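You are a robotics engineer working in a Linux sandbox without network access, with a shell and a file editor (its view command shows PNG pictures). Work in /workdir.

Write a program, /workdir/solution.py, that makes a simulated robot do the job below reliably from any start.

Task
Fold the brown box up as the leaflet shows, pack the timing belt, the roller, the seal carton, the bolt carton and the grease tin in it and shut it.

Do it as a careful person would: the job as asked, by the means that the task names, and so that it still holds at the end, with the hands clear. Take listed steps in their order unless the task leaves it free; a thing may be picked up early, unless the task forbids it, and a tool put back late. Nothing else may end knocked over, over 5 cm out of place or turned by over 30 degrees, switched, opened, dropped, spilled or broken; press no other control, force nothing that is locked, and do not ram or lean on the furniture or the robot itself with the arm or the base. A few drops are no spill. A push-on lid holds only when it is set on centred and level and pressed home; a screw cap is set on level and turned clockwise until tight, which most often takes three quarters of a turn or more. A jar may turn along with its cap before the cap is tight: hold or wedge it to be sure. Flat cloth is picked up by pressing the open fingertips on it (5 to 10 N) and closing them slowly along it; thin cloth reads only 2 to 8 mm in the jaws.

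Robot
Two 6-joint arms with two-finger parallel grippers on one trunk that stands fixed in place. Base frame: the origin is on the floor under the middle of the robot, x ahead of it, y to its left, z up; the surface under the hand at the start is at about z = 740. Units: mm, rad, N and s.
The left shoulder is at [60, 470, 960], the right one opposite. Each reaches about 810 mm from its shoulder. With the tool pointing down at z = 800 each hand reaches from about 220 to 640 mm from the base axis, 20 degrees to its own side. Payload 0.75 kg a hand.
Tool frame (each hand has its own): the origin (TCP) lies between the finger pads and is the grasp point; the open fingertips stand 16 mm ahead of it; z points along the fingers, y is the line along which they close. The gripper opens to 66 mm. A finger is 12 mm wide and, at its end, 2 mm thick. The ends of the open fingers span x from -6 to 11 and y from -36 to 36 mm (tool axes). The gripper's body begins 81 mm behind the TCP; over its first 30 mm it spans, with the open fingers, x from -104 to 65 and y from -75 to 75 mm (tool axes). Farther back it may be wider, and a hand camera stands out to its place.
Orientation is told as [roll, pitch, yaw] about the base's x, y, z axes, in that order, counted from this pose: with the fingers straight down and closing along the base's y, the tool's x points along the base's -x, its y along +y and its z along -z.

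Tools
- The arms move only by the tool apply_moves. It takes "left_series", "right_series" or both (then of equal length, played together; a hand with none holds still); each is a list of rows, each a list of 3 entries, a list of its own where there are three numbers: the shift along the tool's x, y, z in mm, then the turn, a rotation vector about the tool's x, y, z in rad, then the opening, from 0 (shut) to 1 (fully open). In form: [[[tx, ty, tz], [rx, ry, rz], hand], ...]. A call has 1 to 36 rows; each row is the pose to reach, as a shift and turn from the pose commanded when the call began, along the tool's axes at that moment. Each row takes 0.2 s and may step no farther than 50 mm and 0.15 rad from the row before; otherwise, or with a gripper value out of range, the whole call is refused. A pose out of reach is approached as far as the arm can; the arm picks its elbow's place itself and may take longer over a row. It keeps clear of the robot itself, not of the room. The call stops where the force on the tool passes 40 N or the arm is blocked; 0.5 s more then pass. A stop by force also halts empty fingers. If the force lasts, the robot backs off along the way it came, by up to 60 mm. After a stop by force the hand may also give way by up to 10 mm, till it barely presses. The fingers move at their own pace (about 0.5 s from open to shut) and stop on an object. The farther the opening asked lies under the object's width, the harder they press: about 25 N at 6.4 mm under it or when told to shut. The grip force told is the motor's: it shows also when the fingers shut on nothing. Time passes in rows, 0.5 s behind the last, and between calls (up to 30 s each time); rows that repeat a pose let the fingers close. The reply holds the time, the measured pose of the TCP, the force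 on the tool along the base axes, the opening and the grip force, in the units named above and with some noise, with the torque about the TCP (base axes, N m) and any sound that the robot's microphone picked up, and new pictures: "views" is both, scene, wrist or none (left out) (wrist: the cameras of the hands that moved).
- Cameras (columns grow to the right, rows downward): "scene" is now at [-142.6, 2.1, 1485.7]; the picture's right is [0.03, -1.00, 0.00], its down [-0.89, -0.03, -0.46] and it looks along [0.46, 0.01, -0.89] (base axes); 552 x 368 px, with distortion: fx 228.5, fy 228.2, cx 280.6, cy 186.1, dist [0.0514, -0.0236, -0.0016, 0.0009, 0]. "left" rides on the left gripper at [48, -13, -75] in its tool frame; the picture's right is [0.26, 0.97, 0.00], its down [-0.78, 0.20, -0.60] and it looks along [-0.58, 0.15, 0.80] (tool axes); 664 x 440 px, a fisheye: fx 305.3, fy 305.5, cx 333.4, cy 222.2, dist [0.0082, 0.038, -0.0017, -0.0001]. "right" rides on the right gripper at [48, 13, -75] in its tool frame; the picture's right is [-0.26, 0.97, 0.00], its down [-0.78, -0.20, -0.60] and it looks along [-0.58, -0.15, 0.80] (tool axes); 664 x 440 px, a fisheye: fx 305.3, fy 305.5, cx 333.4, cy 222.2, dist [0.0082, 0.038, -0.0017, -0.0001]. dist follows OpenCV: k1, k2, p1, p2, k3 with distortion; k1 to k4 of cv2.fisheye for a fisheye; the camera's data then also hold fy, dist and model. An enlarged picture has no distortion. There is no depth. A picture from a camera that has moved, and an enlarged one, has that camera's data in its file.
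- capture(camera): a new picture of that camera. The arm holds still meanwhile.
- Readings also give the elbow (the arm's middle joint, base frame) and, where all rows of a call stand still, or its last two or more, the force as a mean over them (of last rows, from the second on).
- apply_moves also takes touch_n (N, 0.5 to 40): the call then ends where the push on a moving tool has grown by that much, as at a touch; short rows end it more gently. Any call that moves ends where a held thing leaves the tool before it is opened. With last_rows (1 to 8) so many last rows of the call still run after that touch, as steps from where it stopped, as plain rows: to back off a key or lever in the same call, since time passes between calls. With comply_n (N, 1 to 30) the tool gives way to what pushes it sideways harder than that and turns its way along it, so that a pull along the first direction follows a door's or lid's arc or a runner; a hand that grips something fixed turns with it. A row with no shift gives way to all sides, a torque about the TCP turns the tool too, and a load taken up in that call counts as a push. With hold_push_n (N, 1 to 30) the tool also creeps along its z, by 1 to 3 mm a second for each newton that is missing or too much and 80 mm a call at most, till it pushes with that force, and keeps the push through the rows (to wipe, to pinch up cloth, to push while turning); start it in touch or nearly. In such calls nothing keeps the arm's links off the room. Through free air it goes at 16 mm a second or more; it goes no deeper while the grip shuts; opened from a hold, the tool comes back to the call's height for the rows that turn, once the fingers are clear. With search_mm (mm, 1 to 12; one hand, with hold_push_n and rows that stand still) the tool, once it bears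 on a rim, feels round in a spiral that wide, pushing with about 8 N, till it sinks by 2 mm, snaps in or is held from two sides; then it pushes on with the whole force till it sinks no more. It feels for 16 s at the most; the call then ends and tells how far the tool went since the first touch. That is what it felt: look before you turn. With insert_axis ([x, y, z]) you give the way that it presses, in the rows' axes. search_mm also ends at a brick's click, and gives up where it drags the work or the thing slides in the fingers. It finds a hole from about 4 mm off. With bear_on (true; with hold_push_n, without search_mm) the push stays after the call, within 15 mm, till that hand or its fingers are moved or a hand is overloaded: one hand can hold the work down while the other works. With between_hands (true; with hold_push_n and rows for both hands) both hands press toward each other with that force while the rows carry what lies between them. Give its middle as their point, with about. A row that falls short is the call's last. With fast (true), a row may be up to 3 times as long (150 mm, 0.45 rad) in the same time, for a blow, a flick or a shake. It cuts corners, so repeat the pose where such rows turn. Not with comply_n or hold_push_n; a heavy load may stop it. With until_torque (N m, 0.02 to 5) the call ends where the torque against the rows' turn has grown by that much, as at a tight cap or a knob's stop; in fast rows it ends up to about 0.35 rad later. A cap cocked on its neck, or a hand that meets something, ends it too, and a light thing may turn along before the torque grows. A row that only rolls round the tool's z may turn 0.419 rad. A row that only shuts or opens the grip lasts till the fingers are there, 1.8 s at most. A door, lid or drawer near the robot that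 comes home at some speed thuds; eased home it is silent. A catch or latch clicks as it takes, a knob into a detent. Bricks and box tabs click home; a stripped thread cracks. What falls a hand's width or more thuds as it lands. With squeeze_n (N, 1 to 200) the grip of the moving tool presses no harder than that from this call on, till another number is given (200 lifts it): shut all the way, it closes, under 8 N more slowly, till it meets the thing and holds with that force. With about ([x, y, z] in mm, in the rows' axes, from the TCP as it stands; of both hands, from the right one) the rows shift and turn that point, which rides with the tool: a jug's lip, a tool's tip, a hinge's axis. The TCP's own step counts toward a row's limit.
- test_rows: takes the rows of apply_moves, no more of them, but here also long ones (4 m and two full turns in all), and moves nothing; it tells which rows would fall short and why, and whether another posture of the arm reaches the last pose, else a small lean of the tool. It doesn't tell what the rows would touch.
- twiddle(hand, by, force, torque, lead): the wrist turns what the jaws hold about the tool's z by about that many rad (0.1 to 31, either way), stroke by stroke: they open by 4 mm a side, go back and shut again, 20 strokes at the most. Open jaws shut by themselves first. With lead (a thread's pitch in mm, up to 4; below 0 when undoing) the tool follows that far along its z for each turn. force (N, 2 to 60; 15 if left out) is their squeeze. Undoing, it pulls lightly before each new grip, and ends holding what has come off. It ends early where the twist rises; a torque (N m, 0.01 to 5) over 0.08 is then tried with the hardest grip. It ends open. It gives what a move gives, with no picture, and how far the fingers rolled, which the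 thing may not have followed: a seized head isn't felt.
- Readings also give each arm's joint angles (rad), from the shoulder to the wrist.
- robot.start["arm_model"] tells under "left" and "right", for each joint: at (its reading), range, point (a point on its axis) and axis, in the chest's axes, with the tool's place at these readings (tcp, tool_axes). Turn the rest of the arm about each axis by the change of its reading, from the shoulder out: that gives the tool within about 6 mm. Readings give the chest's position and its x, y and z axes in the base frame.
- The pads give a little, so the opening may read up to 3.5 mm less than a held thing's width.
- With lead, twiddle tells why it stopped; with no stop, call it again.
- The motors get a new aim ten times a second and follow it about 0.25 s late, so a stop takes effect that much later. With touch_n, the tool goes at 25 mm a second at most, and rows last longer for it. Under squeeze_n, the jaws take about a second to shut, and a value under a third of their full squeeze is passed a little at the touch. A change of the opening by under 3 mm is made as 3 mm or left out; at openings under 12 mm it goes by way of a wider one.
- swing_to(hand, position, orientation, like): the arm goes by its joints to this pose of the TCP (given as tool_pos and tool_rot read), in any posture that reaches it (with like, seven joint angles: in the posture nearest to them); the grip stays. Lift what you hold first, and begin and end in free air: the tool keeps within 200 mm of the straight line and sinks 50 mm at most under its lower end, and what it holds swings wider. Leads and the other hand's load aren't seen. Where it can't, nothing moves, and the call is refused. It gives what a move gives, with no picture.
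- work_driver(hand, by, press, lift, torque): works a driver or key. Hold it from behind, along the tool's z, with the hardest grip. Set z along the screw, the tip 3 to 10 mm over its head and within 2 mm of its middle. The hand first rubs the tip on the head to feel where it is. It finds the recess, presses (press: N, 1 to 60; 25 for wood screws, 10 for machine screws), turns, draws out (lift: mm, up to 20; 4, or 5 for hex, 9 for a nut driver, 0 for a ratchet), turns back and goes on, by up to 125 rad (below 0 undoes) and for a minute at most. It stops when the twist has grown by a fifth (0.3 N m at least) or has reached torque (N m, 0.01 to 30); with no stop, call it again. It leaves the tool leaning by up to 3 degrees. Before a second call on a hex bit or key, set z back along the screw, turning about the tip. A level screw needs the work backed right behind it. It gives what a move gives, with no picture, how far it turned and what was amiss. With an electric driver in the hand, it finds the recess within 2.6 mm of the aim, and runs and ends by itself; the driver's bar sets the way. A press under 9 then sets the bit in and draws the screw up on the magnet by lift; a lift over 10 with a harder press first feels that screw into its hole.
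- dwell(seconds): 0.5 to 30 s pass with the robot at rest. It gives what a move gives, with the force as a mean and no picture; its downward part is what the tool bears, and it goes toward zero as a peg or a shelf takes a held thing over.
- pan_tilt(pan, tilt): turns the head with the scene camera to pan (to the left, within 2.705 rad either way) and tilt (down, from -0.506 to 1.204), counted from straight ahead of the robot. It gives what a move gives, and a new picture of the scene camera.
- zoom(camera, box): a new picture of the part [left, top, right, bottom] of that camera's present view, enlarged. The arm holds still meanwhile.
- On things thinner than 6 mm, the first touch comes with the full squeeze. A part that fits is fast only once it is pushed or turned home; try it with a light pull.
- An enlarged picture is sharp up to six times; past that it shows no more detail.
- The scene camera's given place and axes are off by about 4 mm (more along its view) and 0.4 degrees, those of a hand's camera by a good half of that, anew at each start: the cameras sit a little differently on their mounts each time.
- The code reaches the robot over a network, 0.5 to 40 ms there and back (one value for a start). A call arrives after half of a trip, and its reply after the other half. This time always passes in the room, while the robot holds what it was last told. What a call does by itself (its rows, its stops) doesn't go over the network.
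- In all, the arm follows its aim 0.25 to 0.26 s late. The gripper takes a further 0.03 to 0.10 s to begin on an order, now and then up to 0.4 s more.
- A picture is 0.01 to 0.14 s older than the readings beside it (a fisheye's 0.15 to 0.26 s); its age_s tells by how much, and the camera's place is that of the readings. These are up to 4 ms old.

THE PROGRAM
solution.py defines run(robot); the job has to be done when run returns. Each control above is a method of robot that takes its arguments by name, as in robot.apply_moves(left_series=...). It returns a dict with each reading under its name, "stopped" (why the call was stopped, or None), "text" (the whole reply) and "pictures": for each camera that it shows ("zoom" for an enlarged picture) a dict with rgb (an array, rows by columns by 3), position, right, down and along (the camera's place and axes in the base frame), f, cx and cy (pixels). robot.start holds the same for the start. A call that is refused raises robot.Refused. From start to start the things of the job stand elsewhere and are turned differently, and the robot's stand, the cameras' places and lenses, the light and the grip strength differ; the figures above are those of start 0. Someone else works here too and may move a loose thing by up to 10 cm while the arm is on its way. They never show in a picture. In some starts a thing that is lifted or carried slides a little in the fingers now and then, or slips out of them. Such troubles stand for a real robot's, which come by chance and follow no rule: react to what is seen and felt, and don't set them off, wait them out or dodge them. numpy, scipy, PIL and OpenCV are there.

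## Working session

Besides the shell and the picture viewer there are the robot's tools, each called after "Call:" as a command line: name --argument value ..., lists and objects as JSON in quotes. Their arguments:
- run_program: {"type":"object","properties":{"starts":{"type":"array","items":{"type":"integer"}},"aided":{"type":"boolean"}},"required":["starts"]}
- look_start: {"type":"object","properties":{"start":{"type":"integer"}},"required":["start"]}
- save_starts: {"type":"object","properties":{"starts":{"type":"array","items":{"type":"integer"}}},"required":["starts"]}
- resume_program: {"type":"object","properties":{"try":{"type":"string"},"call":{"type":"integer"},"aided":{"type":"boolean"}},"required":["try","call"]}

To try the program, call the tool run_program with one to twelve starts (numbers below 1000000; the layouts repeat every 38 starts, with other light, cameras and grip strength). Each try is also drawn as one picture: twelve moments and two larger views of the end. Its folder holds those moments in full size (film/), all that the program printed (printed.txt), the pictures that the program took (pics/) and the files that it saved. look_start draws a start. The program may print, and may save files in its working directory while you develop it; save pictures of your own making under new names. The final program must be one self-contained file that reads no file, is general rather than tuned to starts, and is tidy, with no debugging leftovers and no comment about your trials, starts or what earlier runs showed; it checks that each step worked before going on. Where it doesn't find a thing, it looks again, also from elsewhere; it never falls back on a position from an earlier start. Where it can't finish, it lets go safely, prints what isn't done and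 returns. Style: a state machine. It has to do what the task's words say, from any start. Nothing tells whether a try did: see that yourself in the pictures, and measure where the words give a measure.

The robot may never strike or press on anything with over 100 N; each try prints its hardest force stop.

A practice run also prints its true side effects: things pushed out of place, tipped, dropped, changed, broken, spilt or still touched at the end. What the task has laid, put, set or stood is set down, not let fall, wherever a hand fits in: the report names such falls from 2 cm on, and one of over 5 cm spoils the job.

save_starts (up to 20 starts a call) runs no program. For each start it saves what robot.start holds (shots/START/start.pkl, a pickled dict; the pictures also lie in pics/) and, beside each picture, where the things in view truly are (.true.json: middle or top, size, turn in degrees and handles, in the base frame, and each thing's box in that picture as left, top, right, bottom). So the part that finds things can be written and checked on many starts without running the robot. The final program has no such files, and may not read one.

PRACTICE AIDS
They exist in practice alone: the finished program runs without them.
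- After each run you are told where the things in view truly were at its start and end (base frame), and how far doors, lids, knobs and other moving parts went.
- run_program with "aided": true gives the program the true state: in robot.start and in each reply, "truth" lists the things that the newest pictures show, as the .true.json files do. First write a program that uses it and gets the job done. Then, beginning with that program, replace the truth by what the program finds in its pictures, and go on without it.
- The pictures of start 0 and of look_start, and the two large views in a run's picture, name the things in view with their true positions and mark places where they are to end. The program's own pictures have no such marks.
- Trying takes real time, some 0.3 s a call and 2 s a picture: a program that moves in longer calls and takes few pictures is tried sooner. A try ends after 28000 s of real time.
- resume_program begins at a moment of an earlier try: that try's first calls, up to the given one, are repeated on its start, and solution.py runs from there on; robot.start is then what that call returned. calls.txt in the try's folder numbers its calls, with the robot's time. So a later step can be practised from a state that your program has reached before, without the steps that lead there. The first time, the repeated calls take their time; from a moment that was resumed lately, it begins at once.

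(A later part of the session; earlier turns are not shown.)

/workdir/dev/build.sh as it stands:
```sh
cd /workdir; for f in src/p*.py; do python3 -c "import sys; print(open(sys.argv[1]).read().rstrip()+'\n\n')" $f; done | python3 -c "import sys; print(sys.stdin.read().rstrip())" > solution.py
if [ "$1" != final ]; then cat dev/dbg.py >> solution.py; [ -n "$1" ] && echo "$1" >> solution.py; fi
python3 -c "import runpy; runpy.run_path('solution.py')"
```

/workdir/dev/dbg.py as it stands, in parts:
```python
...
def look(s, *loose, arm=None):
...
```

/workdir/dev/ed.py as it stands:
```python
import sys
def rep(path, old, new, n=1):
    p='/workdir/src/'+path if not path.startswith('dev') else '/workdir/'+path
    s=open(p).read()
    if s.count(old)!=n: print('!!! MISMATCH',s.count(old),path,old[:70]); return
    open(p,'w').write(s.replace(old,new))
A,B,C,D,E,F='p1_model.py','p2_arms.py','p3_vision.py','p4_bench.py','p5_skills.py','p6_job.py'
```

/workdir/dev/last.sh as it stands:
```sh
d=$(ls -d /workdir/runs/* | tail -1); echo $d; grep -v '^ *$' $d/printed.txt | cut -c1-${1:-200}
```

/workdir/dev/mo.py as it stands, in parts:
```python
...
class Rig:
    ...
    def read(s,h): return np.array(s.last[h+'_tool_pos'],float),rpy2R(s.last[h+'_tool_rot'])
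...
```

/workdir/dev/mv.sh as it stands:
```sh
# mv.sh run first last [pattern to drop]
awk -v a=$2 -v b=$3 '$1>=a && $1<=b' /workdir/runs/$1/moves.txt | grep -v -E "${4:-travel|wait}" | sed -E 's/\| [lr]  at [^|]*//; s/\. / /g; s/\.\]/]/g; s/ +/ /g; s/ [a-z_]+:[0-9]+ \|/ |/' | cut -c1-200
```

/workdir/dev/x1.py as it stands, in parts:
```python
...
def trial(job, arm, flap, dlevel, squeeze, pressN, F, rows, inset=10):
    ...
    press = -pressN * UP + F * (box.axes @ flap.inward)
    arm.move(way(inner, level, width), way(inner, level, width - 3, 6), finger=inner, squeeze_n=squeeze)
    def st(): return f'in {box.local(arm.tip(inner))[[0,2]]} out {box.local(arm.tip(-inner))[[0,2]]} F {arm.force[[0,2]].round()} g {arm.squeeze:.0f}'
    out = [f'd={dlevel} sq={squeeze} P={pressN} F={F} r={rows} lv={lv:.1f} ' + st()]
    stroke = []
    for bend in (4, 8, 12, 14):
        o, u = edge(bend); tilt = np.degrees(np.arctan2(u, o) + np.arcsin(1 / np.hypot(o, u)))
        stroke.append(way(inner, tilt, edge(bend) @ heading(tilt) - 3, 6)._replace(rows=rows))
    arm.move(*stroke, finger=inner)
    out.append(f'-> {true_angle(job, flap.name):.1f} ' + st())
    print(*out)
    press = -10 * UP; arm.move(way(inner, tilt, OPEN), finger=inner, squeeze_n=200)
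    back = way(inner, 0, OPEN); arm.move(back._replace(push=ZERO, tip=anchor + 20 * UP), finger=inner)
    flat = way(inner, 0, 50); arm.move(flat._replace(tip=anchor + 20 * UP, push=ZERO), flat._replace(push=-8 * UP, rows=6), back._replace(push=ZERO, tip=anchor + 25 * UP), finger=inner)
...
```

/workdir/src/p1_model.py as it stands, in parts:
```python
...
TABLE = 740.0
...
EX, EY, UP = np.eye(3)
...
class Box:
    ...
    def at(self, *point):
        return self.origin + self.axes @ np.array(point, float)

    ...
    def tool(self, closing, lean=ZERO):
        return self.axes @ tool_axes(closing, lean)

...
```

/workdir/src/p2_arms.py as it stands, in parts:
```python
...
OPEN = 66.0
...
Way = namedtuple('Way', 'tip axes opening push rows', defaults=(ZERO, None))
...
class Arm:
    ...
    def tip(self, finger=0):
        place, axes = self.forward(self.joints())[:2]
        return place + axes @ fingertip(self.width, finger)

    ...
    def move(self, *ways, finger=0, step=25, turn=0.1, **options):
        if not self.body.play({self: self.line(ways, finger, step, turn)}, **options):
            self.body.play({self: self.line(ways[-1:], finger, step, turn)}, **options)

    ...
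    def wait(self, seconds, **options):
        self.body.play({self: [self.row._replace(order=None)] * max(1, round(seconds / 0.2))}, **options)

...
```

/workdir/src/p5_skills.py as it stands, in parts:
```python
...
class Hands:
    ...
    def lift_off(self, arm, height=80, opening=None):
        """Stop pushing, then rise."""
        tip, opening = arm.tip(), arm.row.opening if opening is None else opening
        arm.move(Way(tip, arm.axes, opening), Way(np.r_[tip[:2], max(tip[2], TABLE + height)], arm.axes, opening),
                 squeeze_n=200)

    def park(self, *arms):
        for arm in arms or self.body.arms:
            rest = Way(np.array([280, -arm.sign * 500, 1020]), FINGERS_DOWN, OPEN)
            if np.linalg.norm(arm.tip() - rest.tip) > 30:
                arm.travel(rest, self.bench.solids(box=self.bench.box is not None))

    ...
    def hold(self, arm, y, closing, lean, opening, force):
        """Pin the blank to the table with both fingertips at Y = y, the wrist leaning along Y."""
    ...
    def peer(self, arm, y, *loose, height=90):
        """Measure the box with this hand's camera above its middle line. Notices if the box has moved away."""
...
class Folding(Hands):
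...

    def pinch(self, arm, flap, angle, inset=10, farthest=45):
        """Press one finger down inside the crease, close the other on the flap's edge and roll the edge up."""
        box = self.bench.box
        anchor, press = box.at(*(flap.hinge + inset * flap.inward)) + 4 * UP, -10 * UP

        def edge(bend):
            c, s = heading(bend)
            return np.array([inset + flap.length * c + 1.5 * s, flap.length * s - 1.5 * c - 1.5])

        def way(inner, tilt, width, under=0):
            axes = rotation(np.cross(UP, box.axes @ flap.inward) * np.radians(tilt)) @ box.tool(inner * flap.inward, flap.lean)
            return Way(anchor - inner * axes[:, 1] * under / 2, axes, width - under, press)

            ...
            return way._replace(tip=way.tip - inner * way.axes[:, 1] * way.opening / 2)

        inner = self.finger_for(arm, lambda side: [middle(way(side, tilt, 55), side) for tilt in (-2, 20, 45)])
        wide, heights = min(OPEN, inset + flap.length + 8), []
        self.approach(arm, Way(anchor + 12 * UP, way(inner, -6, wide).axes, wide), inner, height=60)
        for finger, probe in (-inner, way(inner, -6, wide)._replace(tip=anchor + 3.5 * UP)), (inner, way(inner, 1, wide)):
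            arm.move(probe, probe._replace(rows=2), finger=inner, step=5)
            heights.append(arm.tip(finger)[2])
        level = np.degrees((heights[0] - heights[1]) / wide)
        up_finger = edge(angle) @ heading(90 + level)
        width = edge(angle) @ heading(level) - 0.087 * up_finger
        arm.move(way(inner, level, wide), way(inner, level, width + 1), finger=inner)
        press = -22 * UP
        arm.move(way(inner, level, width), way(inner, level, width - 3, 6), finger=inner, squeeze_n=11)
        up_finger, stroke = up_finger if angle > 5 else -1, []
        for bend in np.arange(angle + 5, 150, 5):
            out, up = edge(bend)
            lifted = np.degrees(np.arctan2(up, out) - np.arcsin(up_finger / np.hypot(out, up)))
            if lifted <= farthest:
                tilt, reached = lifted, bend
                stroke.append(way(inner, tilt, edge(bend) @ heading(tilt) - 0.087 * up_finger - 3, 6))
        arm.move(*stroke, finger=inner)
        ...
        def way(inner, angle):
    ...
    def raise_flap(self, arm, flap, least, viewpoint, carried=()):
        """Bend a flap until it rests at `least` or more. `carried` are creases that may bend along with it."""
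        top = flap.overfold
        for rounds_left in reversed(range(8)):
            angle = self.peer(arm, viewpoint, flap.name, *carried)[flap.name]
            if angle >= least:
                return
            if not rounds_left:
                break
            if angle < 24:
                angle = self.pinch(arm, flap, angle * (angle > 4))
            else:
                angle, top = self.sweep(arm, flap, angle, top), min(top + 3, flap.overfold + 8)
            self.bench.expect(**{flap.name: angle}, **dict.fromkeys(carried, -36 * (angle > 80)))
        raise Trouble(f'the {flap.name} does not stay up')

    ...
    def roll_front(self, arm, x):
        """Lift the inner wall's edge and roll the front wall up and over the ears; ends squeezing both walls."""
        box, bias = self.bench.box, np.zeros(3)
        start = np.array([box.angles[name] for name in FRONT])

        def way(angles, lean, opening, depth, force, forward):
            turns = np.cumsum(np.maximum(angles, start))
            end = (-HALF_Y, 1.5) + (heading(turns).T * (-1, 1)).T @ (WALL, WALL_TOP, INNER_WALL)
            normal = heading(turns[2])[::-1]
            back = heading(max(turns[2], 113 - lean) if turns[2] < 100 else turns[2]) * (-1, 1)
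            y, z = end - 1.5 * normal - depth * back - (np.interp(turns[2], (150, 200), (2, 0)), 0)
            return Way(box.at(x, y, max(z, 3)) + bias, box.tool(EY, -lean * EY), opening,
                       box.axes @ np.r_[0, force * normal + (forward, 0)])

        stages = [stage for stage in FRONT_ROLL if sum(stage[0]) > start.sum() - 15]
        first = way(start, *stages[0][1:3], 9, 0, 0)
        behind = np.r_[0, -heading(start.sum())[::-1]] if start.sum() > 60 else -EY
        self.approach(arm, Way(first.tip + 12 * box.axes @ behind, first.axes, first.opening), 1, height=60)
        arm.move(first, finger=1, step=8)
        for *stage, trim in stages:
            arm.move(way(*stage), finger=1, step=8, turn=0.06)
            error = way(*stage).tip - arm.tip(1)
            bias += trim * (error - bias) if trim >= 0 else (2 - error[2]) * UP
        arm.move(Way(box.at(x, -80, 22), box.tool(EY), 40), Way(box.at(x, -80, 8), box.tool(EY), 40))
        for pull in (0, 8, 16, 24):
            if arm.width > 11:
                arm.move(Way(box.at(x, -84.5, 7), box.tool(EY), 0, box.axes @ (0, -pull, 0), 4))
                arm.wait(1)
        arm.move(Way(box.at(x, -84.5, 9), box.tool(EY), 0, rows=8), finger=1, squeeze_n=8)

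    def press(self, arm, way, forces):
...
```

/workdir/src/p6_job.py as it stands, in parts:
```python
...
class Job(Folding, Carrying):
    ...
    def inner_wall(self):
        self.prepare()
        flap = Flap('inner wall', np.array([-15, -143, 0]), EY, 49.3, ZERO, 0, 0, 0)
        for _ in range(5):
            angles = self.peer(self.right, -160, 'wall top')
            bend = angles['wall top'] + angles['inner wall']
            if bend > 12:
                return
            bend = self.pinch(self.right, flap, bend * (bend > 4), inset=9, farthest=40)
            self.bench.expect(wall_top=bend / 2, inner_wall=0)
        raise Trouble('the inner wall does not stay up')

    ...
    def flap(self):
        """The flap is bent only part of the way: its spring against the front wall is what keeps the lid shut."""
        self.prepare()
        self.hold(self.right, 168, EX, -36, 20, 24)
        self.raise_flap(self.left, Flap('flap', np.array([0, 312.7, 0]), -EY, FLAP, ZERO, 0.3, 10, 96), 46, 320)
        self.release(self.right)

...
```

```bash
cd /workdir && sh dev/mv.sh 090_start19 422 463 "travel|wait" | sed -E 's/ [fn][fb]e=[0-9]+//g; s/ [fn]s=[0-9]+//g'; grep -l "roll_front" runs/*/printed.txt | tr '\n' ' '; grep -h -A6 "roll_front\[" runs/07[6-8]_start13/printed.txt | cut -c1-150
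```

```text
423 approach:1103 roll_front:1354 | r* at [ 443 -258 5] err [1.4 2 2.3] push [0 0 0] F [-2 -1 2] w 0.0/0 g 23 # wt=13
424 roll_front:1355 | r* at [ 443 -246 5] err [ 1.6 -2.2 1.2] push [0 0 0] F [-4 -3 2] w 0.0/0 g 23 # wt=13
425 roll_front:1357 | r* at [ 443 -240 30] err [ 1.6 -0.3 1.5] push [0 3 1] F [ 3 -2 -3] w 0.0/0 g 23 # fw=7 wt=23 iw=6
426 roll_front:1357 | r* at [ 443 -220 57] err [0.7 1.8 1.5] push [0 4 1] F [ 2 -2 -5] w 0.0/0 g 23 # fw=20 wt=32 iw=11
427 roll_front:1357 | r* at [ 443 -200 71] err [0.9 1.3 1.5] push [0 3 0] F [ 0 -2 -1] w 19.9/20 g 0 # fw=43 wt=32 iw=11
428 roll_front:1357 | r* at [ 443 -187 69] err [-0.6 3.2 2 ] push [ 0 3 -1] F [-3 -4 2] w 49.9/50 g 0 # fw=64 wt=28 iw=8
429 roll_front:1357 | r* at [ 444 -174 63] err [-1.6 2.8 0.9] push [ 0 3 -2] F [-3 -3 3] w 65.9/66 g 0 # fw=78 wt=28 iw=8
430 roll_front:1357 | r* at [ 445 -160 57] err [-0.9 2.7 3 ] push [ 0 2 -2] F [-3 -3 4] w 65.9/66 g 0 # fw=90 wt=28 iw=8
431 roll_front:1357 | r* at [ 445 -150 43] err [0.1 2.5 3.1] push [ 0 1 -4] F [-2 -2 6] w 65.9/66 g 0 # fw=90 wt=60 iw=13
432 roll_front:1357 | r* at [ 445 -145 31] err [-0.1 -0.4 1.1] push [-0 -2 -5] F [-5 -1 6] w 58.9/58 g 0 # fw=90 wt=96 iw=13
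433 roll_front:1357 | r* at [ 445 -143 22] err [2.4 1.1 2.7] push [-0 -3 -4] F [-4 -0 7] w 44.9/44 g 1 # fw=90 wt=98 iw=36
434 roll_front:1357 | r* at [ 445 -143 20] err [1.8 4.7 4.3] push [-0 -2 -2] F [-4 0 5] w 28.1/27 g 1 # fw=90 wt=98 iw=47
435 roll_front:1357 | r* at [ 445 -145 25] err [1.2 3.9 0.4] push [0 3 0] F [-1 -2 -4] w 18.3/5 g 28 # fw=90 wt=97 iw=60
436 roll_front:1360 | r* at [ 443 -137 8] err [-0.3 3.2 3.4] push [0 0 0] F [-1 -1 4] w 40.6/40 g 0 # fw=90 wt=96 iw=47
437 roll_front:1363 | r* at [ 443 -141 7] err [1.8 2.5 2.7] push [0 0 0] F [-1 -2 -0] w 22.2/0 g 27 # fw=89 wt=91 iw=70
439 roll_front:1363 | r* at [ 443 -141 7] err [ 2.8 -4.1 2.7] push [-0 -8 0] F [0 7 1] w 8.2/0 g 28 # fw=90 wt=71 iw=110
441 roll_front:1365 | r* at [ 443 -141 9] err [ 2.7 -4.5 0.8] push [0 0 0] F [ 1 0 -4] w 8.6/0 g 10 # fw=90 wt=71 iw=109
442 lift_off:1108 | l* at [396 -12 80] err [-1.5 -0.3 1 ] push [0 0 0] F [ 1 -1 -2] w 7.4/8 g 0 # fw=90 wt=71 iw=109
444 approach:1103 press:1369 | l* at [ 330 -147 66] err [ 0.2 -0.7 0.2] push [0 0 0] F [-1 -0 1] w 0.0/0 g 24 # fw=90 wt=71 iw=109
445 press:1372 | l* at [ 330 -147 56] err [-3.5 -2.6 0.4] push [ 0 0 -4] F [-2 1 6] w 0.0/0 g 24 # fw=90 wt=71 iw=109
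446 press:1372 | l* at [ 330 -147 56] err [-4.1 -2.6 -1.8] push [ 0 0 -12] F [-1 2 14] w 0.0/0 g 24 # fw=90 wt=72 iw=109
447 press:1372 | l* at [ 330 -147 56] err [-4.2 -2.6 -1.9] push [ 0 0 -20] F [-0 -1 21] w 0.0/0 g 24 # fw=90 wt=72 iw=108
448 press:1372 | l* at [ 330 -147 56] err [-4.3 -3.1 -2 ] push [ 0 0 -28] F [-0 -2 33] w 0.0/0 g 24 # fw=90 wt=72 iw=108
449 press:1373 | l* at [ 330 -147 86] err [-2.5 -0.6 -4.2] push [0 0 0] F [ 2 -3 -3] w 0.0/0 g 24 # fw=90 wt=72 iw=108
451 lift_off:1108 | r* at [ 445 -142 80] err [ 1.5 -0.7 -1.9] push [0 0 0] F [ 2 0 -2] w 39.8/40 g 0 # fw=52 wt=55 iw=64
456 approach:1103 press:1369 | r* at [ 401 -138 62] err [1.3 0.7 2.9] push [0 0 0] F [ 0 -0 0] w 65.5/66 g 0 # fw=52 wt=55 iw=64
457 settle:521 press:1370 | r* at [ 401 -138 62] err [ 0.5 -0.3 -0.5] push [-0 -0 -2] F [-2 -0 2] w 65.5/66 g 0 # fw=52 wt=55 iw=64
458 press:1372 | r* at [ 401 -138 52] err [-0.3 -1.1 0.1] push [-0 -0 -4] F [-0 -0 6] w 65.5/66 g 0 # fw=51 wt=56 iw=66
459 press:1372 | r* at [ 401 -138 52] err [-0.1 -0.8 -0.5] push [ -0 -0 -14] F [-2 -2 17] w 65.5/66 g 0 # fw=51 wt=56 iw=66
460 press:1372 | r* at [ 401 -138 52] err [ 0 -0.8 -0.5] push [ -0 -0 -24] F [-2 -1 24] w 65.5/66 g 0 # fw=52 wt=55 iw=67
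461 press:1372 | r* at [ 401 -138 52] err [ 0.1 -0.9 -0.7] push [ -0 -0 -33] F [-0 -1 31] w 65.5/66 g 0 # fw=52 wt=53 iw=70
462 press:1373 | r* at [ 401 -138 82] err [1.8 1 0.4] push [0 0 0] F [ 0 1 -3] w 65.5/66 g 0 # fw=52 wt=53 iw=64
463 withdraw:1126 | r* at [ 402 -137 102] err [1.2 0.5 0.1] push [0 0 0] F [ 0 0 -2] w 65.5/66 g 0 # fw=52 wt=53 iw=64
runs/075_start13/printed.txt runs/076_start13/printed.txt runs/077_start13/printed.txt runs/090_start19/printed.txt   roll_front[397] w=17.6 fw=89 wt=96 iw=63 fs=91 ffe=90 fbe=76 ns=90 nbe=74
Failed to lock the front wall: the inner wall did not come down.
== lock the front wall @call 402 t=754
Not done: lock the front wall, raise the far wing, raise the near wing, raise the flap, pack the timing belt, pack the roller, pack the seal carton, p
final fw=51 wt=56 iw=35 nfe=89
                                                                                                                                                      
--
  roll_front[399] w=9.0 fw=90 wt=71 iw=109 fs=91 ffe=90 fbe=76 ns=90 nbe=74
  press[411] w=0.0 fw=90 wt=74 iw=107 fs=90 ffe=90 fbe=76 ns=90 nfe=90 nbe=74
  look4[416] r q=0.99 at [398.3 -54.9  -0.5] err [4.1 4.9 0.6] fw=90/90 wt=90/75 iw=90/104 nbe=88/74
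   NOTE[423] heard: click, click press:1334 front:1799
  press[427] w=65.8 fw=89 wt=90 iw=89 fs=90 ffe=90 fbe=76 ns=90 nfe=90 nbe=74
  look5[430] r q=0.99 at [398.1 -54.8  -0.5] err [3.9 4.8 0.5] fw=90/89 nbe=88/74
== raise the far wing @call 431 t=785
```

```bash
cd /workdir && grep -n "click" runs/0*/printed.txt | cut -c1-140 | tail -20; grep -l "click" dev/e*.py; cut -c1-250 dev/e24.py | head -40
```

```text
runs/050_start3/printed.txt:5:   NOTE heard: click, click
runs/077_start13/printed.txt:10:   NOTE[423] heard: click, click press:1334 front:1799
runs/090_start19/printed.txt:67:Failed to lock the front wall: the tabs did not click into their slots.
def run(robot):
    L=Lab(robot); b=L.b; W=L.W; L.locate()
    hold(L,'left',(0,45),(0,1,0),40,w=8); L.locate(); print('clock',b.last['clock'])
    front(L,'right')
    print(' '*2000)
```

```bash
cd /workdir && sh dev/mv.sh 077_start13 395 427 "travel|wait" | sed -E 's/ [fn][fb]e=[0-9]+//g; s/ [fn]s=[0-9]+//g'; grep -v "^ *$" runs/050_start3/printed.txt | cut -c1-170 | head -12; grep -n "== lock" runs/090_start19/printed.txt | head -1;  grep -E "^(382|408|441) " runs/090_start19/calls.txt
```

```text
395 roll_front:1325 | r* at [ 443 -141 7] err [-1.2 2 -1 ] push [0 0 0] F [ 3 2 -1] w 20.9/0 g 21 # fw=89 wt=84 iw=82
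397 roll_front:1325 | r* at [ 443 -141 7] err [ 0.2 -3.2 -0.8] push [ 0 -8 0] F [-1 7 -0] w 9.0/0 g 9 # fw=90 wt=71 iw=109
399 roll_front:1327 | r* at [ 443 -141 20] err [ -1.8 -5 -11.8] push [0 0 0] F [ 3 3 -9] w 9.0/0 g 10 # fw=90 wt=71 iw=109
400 lift_off:1072 | l* at [393 -14 80] err [-1.1 -0.7 -0.4] push [0 0 0] F [ 2 -1 -2] w 8.3/8 g 0 # fw=90 wt=71 iw=109
402 approach:1067 press:1331 | l* at [ 330 -151 66] err [ 1.2 -0 -1.4] push [0 0 0] F [1 0 2] w 0.0/0 g 18 # fw=90 wt=72 iw=109
403 settle:516 press:1332 | l* at [ 330 -151 66] err [ 1.4 -0 -1.6] push [-1 1 1] F [1 0 1] w 0.0/0 g 19 # fw=90 wt=72 iw=108
404 settle:516 press:1332 | l* at [ 330 -151 66] err [ 0.8 -0.2 -2.1] push [-1 2 2] F [-1 2 1] w 0.0/0 g 18 # fw=90 wt=72 iw=108
405 settle:516 press:1332 | l* at [ 330 -151 66] err [-0.2 -0.3 -2.2] push [-2 4 3] F [0 1 1] w 0.0/0 g 18 # fw=90 wt=72 iw=108
406 settle:516 press:1332 | l* at [ 330 -151 66] err [-0.8 0.1 -2.8] push [-3 5 5] F [-1 1 0] w 0.0/0 g 18 # fw=90 wt=72 iw=108
407 press:1334 | l* at [ 330 -151 56] err [-3.6 -0.6 -2.7] push [-3 5 -4] F [-0 -0 9] w 0.0/0 g 18 # fw=90 wt=72 iw=108
408 press:1334 | l* at [ 330 -151 56] err [-3.4 -0.7 -3 ] push [ -3 5 -12] F [ 1 -2 15] w 0.0/0 g 19 # fw=90 wt=72 iw=108
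409 press:1334 | l* at [ 330 -151 56] err [-3.3 -0.6 -3.1] push [ -3 5 -20] F [ 0 0 22] w 0.0/0 g 18 # fw=90 wt=72 iw=108
410 press:1334 | l* at [ 330 -151 56] err [-3.2 -0.7 -3.4] push [ -3 5 -28] F [ 0 -0 32] w 0.0/0 g 19 # fw=90 wt=73 iw=108
411 press:1335 | l* at [ 330 -151 86] err [-0 -1.1 -5.5] push [0 0 0] F [ 1 -1 -3] w 0.0/0 g 18 # fw=90 wt=74 iw=107
413 lift_off:1072 | r* at [ 442 -140 80] err [-2.2 1.3 -3.8] push [0 0 0] F [ 1 -0 -2] w 39.8/40 g 0 # fw=90 wt=75 iw=104
418 approach:1067 press:1331 | r* at [ 398 -142 62] err [1.3 1.4 0.7] push [0 0 0] F [0 0 2] w 65.8/66 g 0 # fw=90 wt=75 iw=104
419 settle:516 press:1332 | r* at [ 398 -142 62] err [1.1 1.3 0.2] push [-1 -1 0] F [1 1 2] w 65.8/66 g 0 # fw=90 wt=75 iw=104
420 settle:516 press:1332 | r* at [ 398 -142 62] err [ 0.2 1.1 -1.1] push [-2 -2 1] F [1 0 1] w 65.8/66 g 0 # fw=90 wt=75 iw=104
421 settle:516 press:1332 | r* at [ 398 -142 62] err [-0.2 0.9 -1.3] push [-3 -3 2] F [1 0 1] w 65.8/66 g 0 # fw=90 wt=75 iw=104
422 settle:516 press:1332 | r* at [ 398 -142 62] err [-0.7 0.2 -1.5] push [-4 -4 3] F [0 0 0] w 65.8/66 g 0 # fw=90 wt=75 iw=104
423 press:1334 | r* at [ 398 -142 52] err [-1.6 -0.3 0.9] push [-4 -4 -4] F [-2 -2 12] w 65.2/66 g 0 # fw=90 wt=81 iw=98
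424 press:1334 | r* at [ 398 -142 52] err [-1.6 0.1 0.3] push [ -4 -4 -14] F [-2 -1 18] w 65.7/66 g 0 # fw=90 wt=88 iw=92
425 press:1334 | r* at [ 398 -142 52] err [-1.5 -0 0.1] push [ -4 -4 -24] F [-2 -1 27] w 65.5/66 g 0 # fw=90 wt=88 iw=91
426 press:1334 | r* at [ 398 -142 52] err [-1.2 -0.1 0 ] push [ -4 -4 -33] F [ 1 1 37] w 65.4/66 g 0 # fw=90 wt=90 iw=89
427 press:1335 | r* at [ 398 -142 82] err [-0.4 1.7 0.5] push [0 0 0] F [ 0 0 -2] w 65.8/66 g 0 # fw=89 wt=90 iw=89
restored 1.0 /workdir/runs/048_start3/st.pkl
over tip [  0.  -86.8  58.1] F [1.8 1.  0.1] [89.7, 72.7, 106.1]
3 tip [  0.5 -87.1  53.4] F [-0.4 -0.4 10.3] [89.8, 74.2, 104.6]
8 tip [  0.4 -87.2  52.9] F [-0.   0.2 12.9] [89.6, 78.2, 100.8]
   NOTE heard: click, click
13 tip [  0.3 -87.1  52.7] F [ 1.8  0.8 17.6] [89.5, 80.5, 98.6]
18 tip [  0.4 -86.9  52.7] F [ 2.3  1.1 20.9] [89.8, 80.5, 98.6]
23 tip [  0.3 -86.9  52.6] F [ 2.3  1.1 24.3] [89.9, 81.1, 97.9]
28 tip [  0.3 -87.2  52.4] F [ 2.4  1.5 25.2] [89.6, 83.9, 95.2]
33 tip [  0.3 -87.2  51.6] F [ 3.7  1.3 28.9] [89.5, 88.3, 90.9]
off tip [ -1.4 -84.3  82.3] F [-0.2 -0.2 -2.5] [89.4, 88.7, 90.4]
54:== lock the front wall @call 382 t=737
382 737.1 s apply_moves
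408 800.4 s zoom
441 852.2 s apply_moves
```

```bash
cd /workdir && cat > /tmp/e.py <<'EOF'
exec(open('/workdir/dev/ed.py').read())
rep(E, """    def pinch(self, arm, flap, angle, inset=10, farthest=45):
        \"\"\"Press one finger down inside the crease, close the other on the flap's edge and roll the edge up.\"\"\"""",
"""    def pinch(self, arm, flap, angle, vigour, inset=10, farthest=45):
        \"\"\"Press one finger down inside the crease, push the other against the flap's edge and roll the edge up.\"\"\"""")
rep(E, "level = np.degrees((heights[0] - heights[1]) / wide)", "level = np.degrees((heights[0] - heights[1]) / wide) - 0.4")
rep(E, """        press = -22 * UP
        arm.move(way(inner, level, width), way(inner, level, width - 3, 6), finger=inner, squeeze_n=11)""",
"""        press = -20 * UP + vigour * box.axes @ flap.inward
        arm.move(way(inner, level, width), way(inner, level, width - 3, 6), finger=inner, squeeze_n=vigour + 4)""")
rep(E, """        arm.move(*stroke, finger=inner)
        arm.move(way(inner, tilt, OPEN), finger=inner, squeeze_n=200)""", """        arm.move(*stroke, finger=inner)
        press = -12 * UP
        arm.move(way(inner, tilt, OPEN), finger=inner, squeeze_n=200)""")
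rep(E, """        top = flap.overfold
        for rounds_left""", """        top, vigour = flap.overfold, 10
        for rounds_left""")
rep(E, "angle = self.pinch(arm, flap, angle * (angle > 4))", "angle, vigour = self.pinch(arm, flap, angle * (angle > 4), vigour), min(16, vigour + 2 * (angle < 4))")
rep(F, "        for _ in range(5):\n            angles = self.peer(self.right, -160, 'wall top')", "        for vigour in (5, 5, 7, 9, 9):\n            angles = self.peer(self.right, -160, 'wall top')")
rep(F, "bend * (bend > 4), inset=9", "bend * (bend > 4), vigour, inset=9")
rep(E, """                arm.move(Way(box.at(x, -84.5, 7), box.tool(EY), 0, box.axes @ (0, -pull, 0), 4))
                arm.wait(1)
        arm.move(Way(box.at(x, -84.5, 9), box.tool(EY), 0, rows=8), finger=1, squeeze_n=8)
""", """                arm.move(Way(box.at(x, -84.5, 13 if pull else 8), box.tool(EY), 0, box.axes @ (0, -pull, 0), 4))
                arm.wait(1)
        for force in (0, 10, 18, 24, 30):
            arm.move(Way(arm.tip() * (1, 1, 0) + (TABLE + 11) * UP, box.tool(EY), 0, -force * UP, 4))
""")
EOF
python3 /tmp/e.py && cat > dev/x2.py <<'EOF'
def EXP(job):
    job.park(); job.bench.look(); job.hold(job.left, 45, EX, 40, 8, 26)
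    job.peer(job.right, -140, 'inner wall'); job.roll_front(job.right, 55)
    job.lift_off(job.right, opening=40)
EOF
sh dev/build.sh "FILM=1; exec(open('/workdir/dev/x2.py').read())"
```

```text
(no output)
```

Call:
resume_program --try "090_start19" --call 382 --aided true

```text
start 19: the program ran to its end; ended at 793 s after 66 calls; force stops 0; side effects: kit box is still touched; picture: runs/094_start19/film.png
truly, at the start (base frame, mm): brown box middle [328.0, -68.0, 741.0], turned 25.0 degrees; timing belt middle [494.0, -430.0, 753.0], turned -20.0 degrees; brown box inside top [327.0, -67.0, 743.0], turned 25.0 degrees; roller middle [358.0, -466.0, 753.0], turned -18.0 degrees; seal carton middle [400.0, 382.0, 751.0], turned 116.0 degrees; bolt carton middle [617.0, 185.0, 752.0], turned -31.0 degrees; grease tin middle [496.0, 230.0, 752.0], turned 154.0 degrees; brown box front wall middle [377.0, -173.0, 741.0], turned to -0.0 degrees (shut 90.0, open 0.0); brown box right back ear middle [393.0, 89.0, 741.0], turned to 0.0 degrees (shut 90.0, open 0.0); brown box wall top middle [388.0, -198.0, 741.0], turned to -0.0 degrees (shut 90.0, open 0.0); brown box inner wall middle [400.0, -222.0, 741.0], turned to -0.0 degrees (shut 90.0, open 0.0); brown box right lid wing middle [336.0, 189.0, 741.0], turned to 0.0 degrees (shut 90.0, open 0.0); brown box back wall middle [279.0, 37.0, 741.0], turned to -0.0 degrees (shut 90.0, open 0.0); brown box lid middle [232.0, 137.0, 741.0], turned to -0.0 degrees (shut 90.0, open 0.0); brown box right front ear middle [491.0, -122.0, 741.0], turned to -0.0 degrees (shut 90.0, open 0.0); brown box left front ear middle [264.0, -228.0, 741.0], turned to -0.0 degrees (shut 90.0, open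 0.0)
truly, at the end (base frame, mm): brown box middle [402.0, -51.0, 741.0], turned 0.0 degrees; timing belt middle [499.0, -463.0, 753.0], turned 179.0 degrees; brown box inside top [402.0, -50.0, 743.0], turned 0.0 degrees; roller middle [358.0, -466.0, 753.0], turned -18.0 degrees; seal carton middle [400.0, 382.0, 751.0], turned 116.0 degrees; bolt carton middle [617.0, 185.0, 752.0], turned -31.0 degrees; grease tin middle [503.0, 385.0, 752.0], turned 155.0 degrees; brown box back wall middle [402.0, 64.0, 742.0], turned to 0.3 degrees (shut 90.0, open 0.0); brown box right front ear middle [475.0, -140.0, 766.0], turned to 89.6 degrees (shut 90.0, open 0.0); brown box wall top middle [403.0, -140.0, 790.0], turned to 74.6 degrees (shut 90.0, open 0.0); brown box right back ear middle [476.0, 38.0, 765.0], turned to 87.8 degrees (shut 90.0, open 0.0); brown box left back ear middle [327.0, 43.0, 765.0], turned to 76.2 degrees (shut 90.0, open 0.0); brown box inner wall middle [403.0, -136.0, 768.0], turned to 104.3 degrees (shut 90.0, open 0.0); brown box front wall middle [403.0, -143.0, 766.0], turned to 89.6 degrees (shut 90.0, open 0.0); brown box left side middle [301.0, -52.0, 766.0], turned to 90.1 degrees (shut 90.0, open 0.0); brown box right side middle [504.0, -51.0, 766.0], turned to 90.0 degrees (shut 90.0, open 0.0)
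truly, parts that move: brown box front wall turns from 90 (shut) to 0 (open) degrees: -0 at the start, -0.2 to 90.5 on the way, 89.6 at the end; brown box right back ear turns from 90 (shut) to 0 (open) degrees: 0 at the start, -72.4 to 157.6 on the way, 87.8 at the end; brown box wall top turns from 90 (shut) to 0 (open) degrees: -0 at the start, -0 to 97.6 on the way, 74.6 at the end; brown box inner wall turns from 90 (shut) to 0 (open) degrees: -0 at the start, -0.3 to 110.3 on the way, 104.3 at the end; brown box right lid wing turns from 90 (shut) to 0 (open) degrees: 0 at the start, 0 to 0.4 on the way, 0.4 at the end; brown box back wall turns from 90 (shut) to 0 (open) degrees: -0 at the start, -0 to 0.4 on the way, 0.3 at the end; brown box lid turns from 90 (shut) to 0 (open) degrees: -0 at the start, -0.3 to -0 on the way, -0.2 at the end; brown box right front ear turns from 90 (shut) to 0 (open) degrees: -0 at the start, -72.5 to 159.4 on the way, 89.6 at the end
```

```bash
cd /workdir && sh dev/last.sh 150; sh dev/mv.sh 094_start19 400 500 "travel|wait" | sed -E 's/ [fn][fb]e=[0-9]+//g; s/ [fn]s=[0-9]+//g' | tail -16
```

```text
/workdir/runs/094_start19
restored /workdir/runs/090_start19/st_737.1_400.pkl 737.1
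  look0[385] s q=0.99 at [404.9 -47.2   0.6] err [4.9 4.8 0. ] nbe=88/76
  look1[398] r q=0.99 at [405.4 -47.7   0.6] err [4.2 3.1 0.6] iw=-0/1 nbe=88/76
  roll_front[446] w=8.2 fw=90 wt=70 iw=110 fs=90 ffe=90 fbe=88 ns=90 nbe=76
final fw=90 wt=75 iw=104 fs=90 ffe=90 fbe=88 ns=90 nbe=76
414 roll_front:1358 EXP:3 | r* at [ 461 -165 64] err [-0.9 2.3 0.2] push [-0 3 -2] F [-3 -3 3] w 65.9/66 g 0 # fw=77 wt=28 iw=9
416 roll_front:1358 EXP:3 | r* at [ 462 -150 58] err [0.3 2.5 2.2] push [-0 2 -2] F [-3 -3 3] w 65.9/66 g 0 # fw=90 wt=27 iw=8
418 roll_front:1358 EXP:3 | r* at [ 461 -140 43] err [1.2 3.4 3.1] push [-0 1 -4] F [-2 -2 6] w 65.9/66 g 0 # fw=90 wt=59 iw=14
420 roll_front:1358 EXP:3 | r* at [ 461 -135 32] err [ 1.4 -1.4 1.1] push [ 0 -2 -5] F [-4 -2 7] w 58.9/58 g 1 # fw=88 wt=97 iw=14
422 roll_front:1358 EXP:3 | r* at [ 461 -133 23] err [ 2.9 -0.3 3 ] push [ 0 -3 -4] F [-4 -0 8] w 44.9/44 g 2 # fw=88 wt=98 iw=37
424 roll_front:1358 EXP:3 | r* at [ 461 -134 22] err [2.7 3.9 4.6] push [ 0 -2 -2] F [-4 -1 6] w 28.1/27 g 1 # fw=88 wt=97 iw=46
426 roll_front:1358 EXP:3 | r* at [ 461 -135 26] err [ 2.3 3.1 -0.1] push [-0 3 0] F [-2 -4 -3] w 17.6/5 g 33 # fw=89 wt=97 iw=62
428 roll_front:1361 EXP:3 | r* at [ 461 -127 8] err [0.5 3.5 3.5] push [0 0 0] F [-2 -2 3] w 39.8/40 g 0 # fw=88 wt=95 iw=49
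430 roll_front:1364 EXP:3 | r* at [ 461 -132 8] err [1.8 1.4 2.6] push [0 0 0] F [-0 -0 -2] w 19.5/0 g 25 # fw=89 wt=84 iw=81
434 roll_front:1364 EXP:3 | r* at [ 461 -132 13] err [ 2.6 -4.1 -2.3] push [ 0 -8 0] F [ 5 11 -1] w 8.2/0 g 32 # fw=90 wt=70 iw=110
438 roll_front:1367 EXP:3 | r* at [ 464 -136 11] err [-0.1 -0.3 -0.1] push [0 0 0] F [ 0 1 -4] w 8.2/0 g 32 # fw=90 wt=70 iw=110
440 roll_front:1367 EXP:3 | r* at [ 464 -136 11] err [ 0.1 -0.1 -0.1] push [ 0 0 -10] F [6 4 7] w 8.2/0 g 32 # fw=90 wt=70 iw=110
442 roll_front:1367 EXP:3 | r* at [ 464 -136 11] err [ 0.1 0 -0.1] push [ 0 0 -18] F [-1 0 7] w 8.2/0 g 32 # fw=90 wt=70 iw=110
444 roll_front:1367 EXP:3 | r* at [ 464 -136 11] err [ 0 -0.1 -0.1] push [ 0 0 -24] F [ 2 2 15] w 8.2/0 g 32 # fw=90 wt=70 iw=110
446 roll_front:1367 EXP:3 | r* at [ 464 -136 11] err [ 0.1 -0.1 -0.1] push [ 0 0 -30] F [ 2 2 20] w 8.2/0 g 32 # fw=90 wt=70 iw=110
448 lift_off:1108 EXP:4 | r* at [ 464 -137 80] err [ 2.2 -1.8 -2.3] push [0 0 0] F [ 0 0 -3] w 40.2/40 g 0 # fw=90 wt=75 iw=104
```

```bash
cd /workdir && for s in 0 5 12 19; do echo "## $s"; grep -B1 -A1 "drag\[" runs/090_start$s/printed.txt | grep -v '^--' | sed -E 's/.* at (\[[^]]*\]).*/\1/; s/ +/ /g' | tr '\n' ' ' | fold -w 220; echo; done; sh dev/mv.sh 090_start19 343 352; sh dev/mv.sh 090_start19 386 406; sh dev/mv.sh 090_start0 276 322 | tail -32 | cut -c1-230
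```

```text
## 0
[ 387. -139.6 -10.1]  drag[133] [386. -60. 0.] [387.9 -62.2 -3.1] [358.4 -76.4 -18.6]  drag[299] [386. -60. 0.] [377.1 -56.2 -6.9]  drag[310] [386. -60. 0.] [382.2 -58.1 -4.1] 
## 5
[ 303.6 -119.1 1.2]  drag[149] [360. -60. 0.] [361.8 -61.7 -0.3] [362.3 -64.8 -0.7]  drag[229] [385. -60. 0.] [384.1 -59.9 -0.5] 
## 12
[458.1 14.4 -13.8]  drag[84] [386. -60. 0.] [392.9 -45.4 -4.2]  drag[96] [386. -60. 0.] [389.4 -60.1 -1. ] 
## 19
[332. -65.9 25.6]  drag[101] [386. -60. 0.] [395.3 -64.2 6.7]  drag[112] [386. -60. 0.] [392.9 -61.9 3. ] [401.2 -71. 3.9]  drag[351] [386. -60. 0.] [400.7 -56.8 0. ] [404.9 -47.3 0.5]  drag[393] [386. -60. 0.] [401.1 -7
0.9 4.3]  drag[405] [386. -60. 0.] [398.1 -55.6 -0.4] [402. -50.8 -1. ]  drag[475] [386. -60. 0.] [385.5 -64.1 -0.5] 
344 approach:1103 drag:1167 | r* at [403 -96 14] err [0.3 1.9 0.8] push [0 0 0] F [1 0 1] w 65.9/66 g 0 # fs=88 ffe=89 fbe=89 ns=88 nfe=82 nbe=76
346 approach:1103 drag:1167 | l* at [385 163 14] err [ 0.4 -1.4 1.5] push [0 0 0] F [ 0 -2 1] w 65.5/66 g 0 # fs=88 ffe=89 ns=88 nfe=82
347 drag:1168 bring:1776 | l* at [385 163 4] err [-2.8 2.1 -1.2] push [ 0 0 -17] F [-2 5 23] w 64.7/66 g 0 | r* at [403 -96 4] err [-1.9 -1.3 -0.9] push [ 0 0 -17] F [-2 -2 22] w 65.1/66 g 0 # fs=88 f
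348 drag:1182 bring:1776 | l* at [383 178 3] err [ 1 4.8 -0.3] push [ 1 8 -17] F [-1 -4 9] w 65.9/66 g 2 | r* at [382 -85 3] err [-5.9 4.1 0 ] push [ -7 5 -17] F [ 8 -2 13] w 65.9/66 g 0 # fs=88 ffe=8
349 drag:1182 bring:1776 | l* at [383 178 3] err [-16.3 -16.1 0.1] push [ -2 -10 -17] F [-1 4 13] w 65.9/66 g 2 | r* at [382 -85 3] err [ 14.6 -15.2 0.5] push [ 8 -6 -17] F [-7 0 7] w 65.9/66 g 0 # fs
350 drag:1182 bring:1776 | l* at [383 178 3] err [ 1.7 5.5 -0.4] push [ 8 8 -17] F [-10 -3 16] w 65.9/66 g 1 | r* at [382 -85 3] err [-11.2 8.6 -0.1] push [ -8 8 -17] F [ 2 -8 14] w 65.1/66 g 0 # ffe=
351 drag:1183 bring:1776 | l* at [385 184 72] err [ 1.3 -1.1 1.2] push [0 0 0] F [ 0 0 -2] w 65.5/66 g 0 | r* at [371 -77 73] err [ 1.6 0.6 -1.6] push [0 0 0] F [ 0 0 -3] w 65.9/66 g 0 # fs=88 ffe=88 
386 approach:1103 drag:1167 | r* at [405 -72 14] err [2.3 0.7 2 ] push [0 0 0] F [0 1 1] w 65.9/66 g 0 # wt=13 fs=88 ffe=88 fbe=88 ns=88 nfe=81 nbe=76
388 approach:1103 drag:1167 | l* at [403 188 14] err [-0.5 -4.2 2.3] push [0 0 0] F [ 2 -2 1] w 65.5/66 g 0 # fs=88 ffe=88 ns=88 nfe=81
389 drag:1168 bring:1776 | l* at [403 188 4] err [-4.8 -0.6 -1.6] push [ 0 0 -17] F [-3 2 20] w 65.1/66 g 0 | r* at [405 -72 4] err [-0.5 -2.9 -0.9] push [ 0 0 -17] F [-4 -6 22] w 64.7/66 g 0 # wt=13 
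390 drag:1182 bring:1776 | l* at [380 173 2] err [-7.3 -5.5 0.3] push [ -7 -5 -17] F [ 6 2 10] w 65.9/66 g 1 | r* at [384 -89 3] err [ 1.2 -1.7 0.2] push [ -7 -5 -17] F [ 8 5 12] w 65.9/66 g 0 # fs=88
391 drag:1182 bring:1776 | l* at [380 173 2] err [ 6.7 11.4 0.5] push [ 8 6 -17] F [-4 -2 10] w 65.9/66 g 1 | r* at [384 -89 3] err [-3.4 3.4 0.4] push [ -3 4 -17] F [ 2 -2 5] w 65.1/66 g 0 # wt=13 fs
392 drag:1182 bring:1776 | l* at [380 173 2] err [-15.6 -12.4 0.4] push [ -6 -10 -17] F [-1 10 18] w 65.9/66 g 1 | r* at [384 -89 3] err [ 16.2 -13.6 0.3] push [ 8 -8 -17] F [-2 6 13] w 65.9/66 g 0 # 
393 drag:1183 bring:1776 | l* at [364 161 73] err [ 0.2 -1.1 2.4] push [0 0 0] F [ 0 -0 -2] w 65.5/66 g 0 | r* at [ 400 -103 73] err [ 0.2 -0.1 -2.6] push [0 0 0] F [-0 1 -2] w 65.9/66 g 0 # wt=13 fs=
398 approach:1103 drag:1167 | r* at [403 -96 14] err [0.1 1.1 2.2] push [0 0 0] F [0 1 1] w 65.9/66 g 0 # wt=13 fs=88 ffe=88 fbe=88 ns=88 nfe=81 nbe=76
400 approach:1103 drag:1167 | l* at [383 163 14] err [-0.2 -1.9 2.8] push [0 0 0] F [1 1 1] w 65.5/66 g 0 # fs=88 ffe=88 ns=88 nfe=81
401 drag:1168 bring:1776 | l* at [383 163 4] err [-3.8 1.4 -1.2] push [ 0 0 -17] F [-3 4 20] w 64.7/66 g 0 | r* at [403 -96 4] err [-2.1 -2.2 -0.8] push [ 0 0 -17] F [-2 -2 20] w 65.1/66 g 0 # fs=88 f
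402 drag:1182 bring:1776 | l* at [382 178 3] err [ 1.3 5.2 -0 ] push [ 2 8 -17] F [ 1 -6 10] w 65.9/66 g 2 | r* at [382 -86 3] err [-6.5 4.5 -0.1] push [ -7 5 -17] F [8 1 8] w 65.5/66 g 0 # fs=88 ffe=
403 drag:1182 bring:1776 | l* at [382 178 3] err [-13.1 -13.1 -0.1] push [ -2 -9 -17] F [-3 8 17] w 65.9/66 g 1 | r* at [382 -86 3] err [ 16.1 -14.3 -0.1] push [ 8 -6 -17] F [-5 1 8] w 65.9/66 g 0 # w
404 drag:1182 bring:1776 | l* at [382 178 3] err [ 3 6.7 -0.2] push [ 8 8 -17] F [-9 -1 16] w 65.9/66 g 1 | r* at [382 -86 3] err [-12 9.3 -0.3] push [ -8 7 -17] F [ 4 -6 10] w 65.9/66 g 0 # wt=13 ffe
405 drag:1183 bring:1776 | l* at [385 184 73] err [0.9 0.4 1.1] push [0 0 0] F [ 0 -0 -3] w 65.5/66 g 0 | r* at [370 -77 73] err [ 1.7 2.3 -1.9] push [0 0 0] F [ 1 1 -2] w 65.9/66 g 0 # fs=88 ffe=88 n
278 approach:1103 pinch:1218 | r* at [ 514 -122 13] err [-0.8 -5.3 -7.1] push [0 0 0] F [-2 -0 1] w 66.0/66 g 0 # 
279 pinch:1220 raise_flap:1294 | r* at [ 514 -122 4] err [ 1.2 -4.9 0.3] push [ 0 0 -10] F [-11 -6 24] w 63.8/66 g 0 # 
280 pinch:1220 raise_flap:1294 | r* at [ 514 -122 5] err [ 0.5 -4.9 -0.3] push [ 0 0 -10] F [ 0 -1 13] w 66.0/66 g 0 # 
281 pinch:1225 raise_flap:1294 | r* at [ 511 -122 3] err [ 2 -4.3 -0.1] push [ 0 0 -10] F [ 1 0 12] w 60.9/59 g 3 # 
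282 pinch:1227 raise_flap:1294 | r* at [ 509 -122 3] err [ 2.9 -4.6 -0 ] push [ 0 0 -22] F [ 2 1 19] w 58.6/49 g 9 # 
283 pinch:1235 raise_flap:1294 | r* at [ 499 -122 22] err [-2 -2.9 -2.3] push [ 0 0 -22] F [-8 -5 30] w 44.1/45 g 0 # 
284 pinch:1236 raise_flap:1294 | r* at [ 505 -122 27] err [-3.6 -2.6 -3.2] push [ 0 0 -22] F [-0 -0 3] w 54.8/66 g 0 # 
285 withdraw:1126 | r* at [ 434 -137 90] err [ 15.4 -21.9 -5.3] push [0 0 0] F [ 8 -2 -6] w 65.5/66 g 0 # bw=21 fbe=15 nbe=20
286 withdraw:1126 | l* at [384 38 90] err [1.8 0.9 1.1] push [0 0 0] F [ 3 -2 -2] w 66.0/66 g 0 # bw=11 l=4 fbe=2 nbe=6
292 approach:1103 drag:1167 | r* at [ 350 -100 14] err [-2.8 1.8 1.1] push [0 0 0] F [0 0 1] w 65.8/66 g 0 # bw=3 nbe=6
294 approach:1103 drag:1167 | l* at [433 146 14] err [ 0.1 -1.5 1.7] push [0 0 0] F [1 0 1] w 66.0/66 g 0 # bw=3
295 drag:1168 bring:1776 | l* at [433 146 4] err [-3.2 1.5 -1.6] push [ 0 0 -17] F [-1 2 21] w 65.5/66 g 0 | r* at [ 350 -100 4] err [-4.8 -0.9 -0.4] push [ 0 0 -17] F [-4 -6 24] w 64.1/66 g 0 # 
296 drag:1182 bring:1776 | l* at [378 179 2] err [2.6 3.2 0.2] push [ -7 4 -17] F [ 9 -5 10] w 66.0/66 g 0 | r* at [385 -84 4] err [-3.8 3.2 -0.1] push [ 8 3 -17] F [-9 -4 20] w 65.5/66 g 0 # 
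297 drag:1182 bring:1776 | l* at [378 179 2] err [-12.2 -10 0.3] push [ -6 -8 -17] F [3 4 6] w 66.0/66 g 0 | r* at [385 -84 4] err [ 2.1 -2.9 -0.2] push [ 7 -6 -17] F [-6 6 21] w 65.8/66 g 0 # 
298 drag:1182 bring:1776 | l* at [378 179 2] err [4.2 5.9 0.2] push [ 9 7 -17] F [-9 -3 17] w 66.0/66 g 0 | r* at [385 -84 4] err [-8.5 6.3 0.5] push [ -6 8 -17] F [ 4 -8 18] w 66.0/66 g 1 # 
299 drag:1183 bring:1776 | l* at [382 185 73] err [ 0.4 -0.6 1.7] push [0 0 0] F [ 0 -1 -2] w 66.0/66 g 0 | r* at [376 -78 74] err [-1 1.7 -1.5] push [0 0 0] F [ 0 -0 -2] w 65.8/66 g 0 # 
304 approach:1103 drag:1167 | r* at [374 -81 14] err [-1.9 0.9 -0.4] push [0 0 0] F [-0 1 1] w 65.8/66 g 0 # nbe=6
306 approach:1103 drag:1167 | l* at [405 177 14] err [-0.6 -0.7 3.1] push [0 0 0] F [ 0 -1 2] w 66.0/66 g 0 # 
307 drag:1168 bring:1776 | l* at [405 177 4] err [-4.5 2.4 -1.4] push [ 0 0 -17] F [-4 4 21] w 65.2/66 g 0 | r* at [374 -81 4] err [-4.2 -1.6 -0.3] push [ 0 0 -17] F [-3 -4 23] w 64.4/66 g 0 # 
308 drag:1182 bring:1776 | l* at [380 177 3] err [-3.6 -0.2 0.2] push [ -8 -1 -17] F [ 8 -1 8] w 65.8/66 g 0 | r* at [383 -87 4] err [-1.7 -1.5 -0.2] push [ 8 -3 -17] F [-12 -3 22] w 65.5/66 g 0 # 
309 drag:1182 bring:1776 | l* at [380 177 3] err [ 0.6 1.8 -0.2] push [ 9 0 -17] F [-11 2 18] w 65.8/66 g 0 | r* at [383 -87 4] err [-1 -0.6 -0.2] push [ 4 4 -17] F [-6 -6 20] w 66.0/66 g 2 # 
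310 drag:1183 bring:1776 | l* at [380 179 72] err [-0.2 0.6 0.6] push [0 0 0] F [-1 -0 -1] w 66.0/66 g 0 | r* at [382 -88 73] err [-0.2 0.4 -1.5] push [0 0 0] F [ 0 0 -2] w 65.8/66 g 0 # 
315 approach:1103 drag:1167 | r* at [380 -83 14] err [-5.1 1.2 -0.3] push [0 0 0] F [1 0 1] w 65.8/66 g 0 # nbe=6
317 approach:1103 drag:1167 | l* at [399 176 14] err [-1.3 0.8 0.5] push [0 0 0] F [-0 0 1] w 66.0/66 g 0 # 
318 drag:1168 bring:1776 | l* at [399 176 4] err [-3.1 2.3 -1.5] push [ 0 0 -17] F [-2 4 20] w 65.2/66 g 0 | r* at [380 -83 4] err [-6.7 -1.3 -0.2] push [ 0 0 -17] F [-8 -8 25] w 64.4/66 g 0 # 
319 drag:1182 bring:1776 | l* at [382 177 3] err [-1.7 -0.9 0.2] push [ -8 -1 -17] F [ 9 -2 8] w 66.0/66 g 0 | r* at [380 -87 4] err [ 1.1 -3.5 -0 ] push [ 8 -3 -17] F [-11 -2 20] w 65.8/66 g 0 # 
320 drag:1182 bring:1776 | l* at [382 177 3] err [3.9 6.5 0.3] push [ 4 2 -17] F [-2 -1 3] w 66.0/66 g 0 | r* at [380 -87 4] err [-3.3 2.9 0.4] push [ -3 8 -17] F [ 1 -10 20] w 66.0/66 g 0 # 
321 drag:1182 bring:1776 | l* at [382 177 3] err [-9.9 -8.6 0.4] push [ -6 -9 -17] F [-1 -1 6] w 66.0/66 g 0 | r* at [380 -87 4] err [ 5.8 -5.9 -0.1] push [ 8 -7 -17] F [ 0 -1 3] w 65.5/66 g 0 # 
322 withdraw:1126 | r* at [386 -93 90] err [-1.9 1.7 -1 ] push [0 0 0] F [ 0 0 -2] w 65.8/66 g 0 # nbe=6
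```

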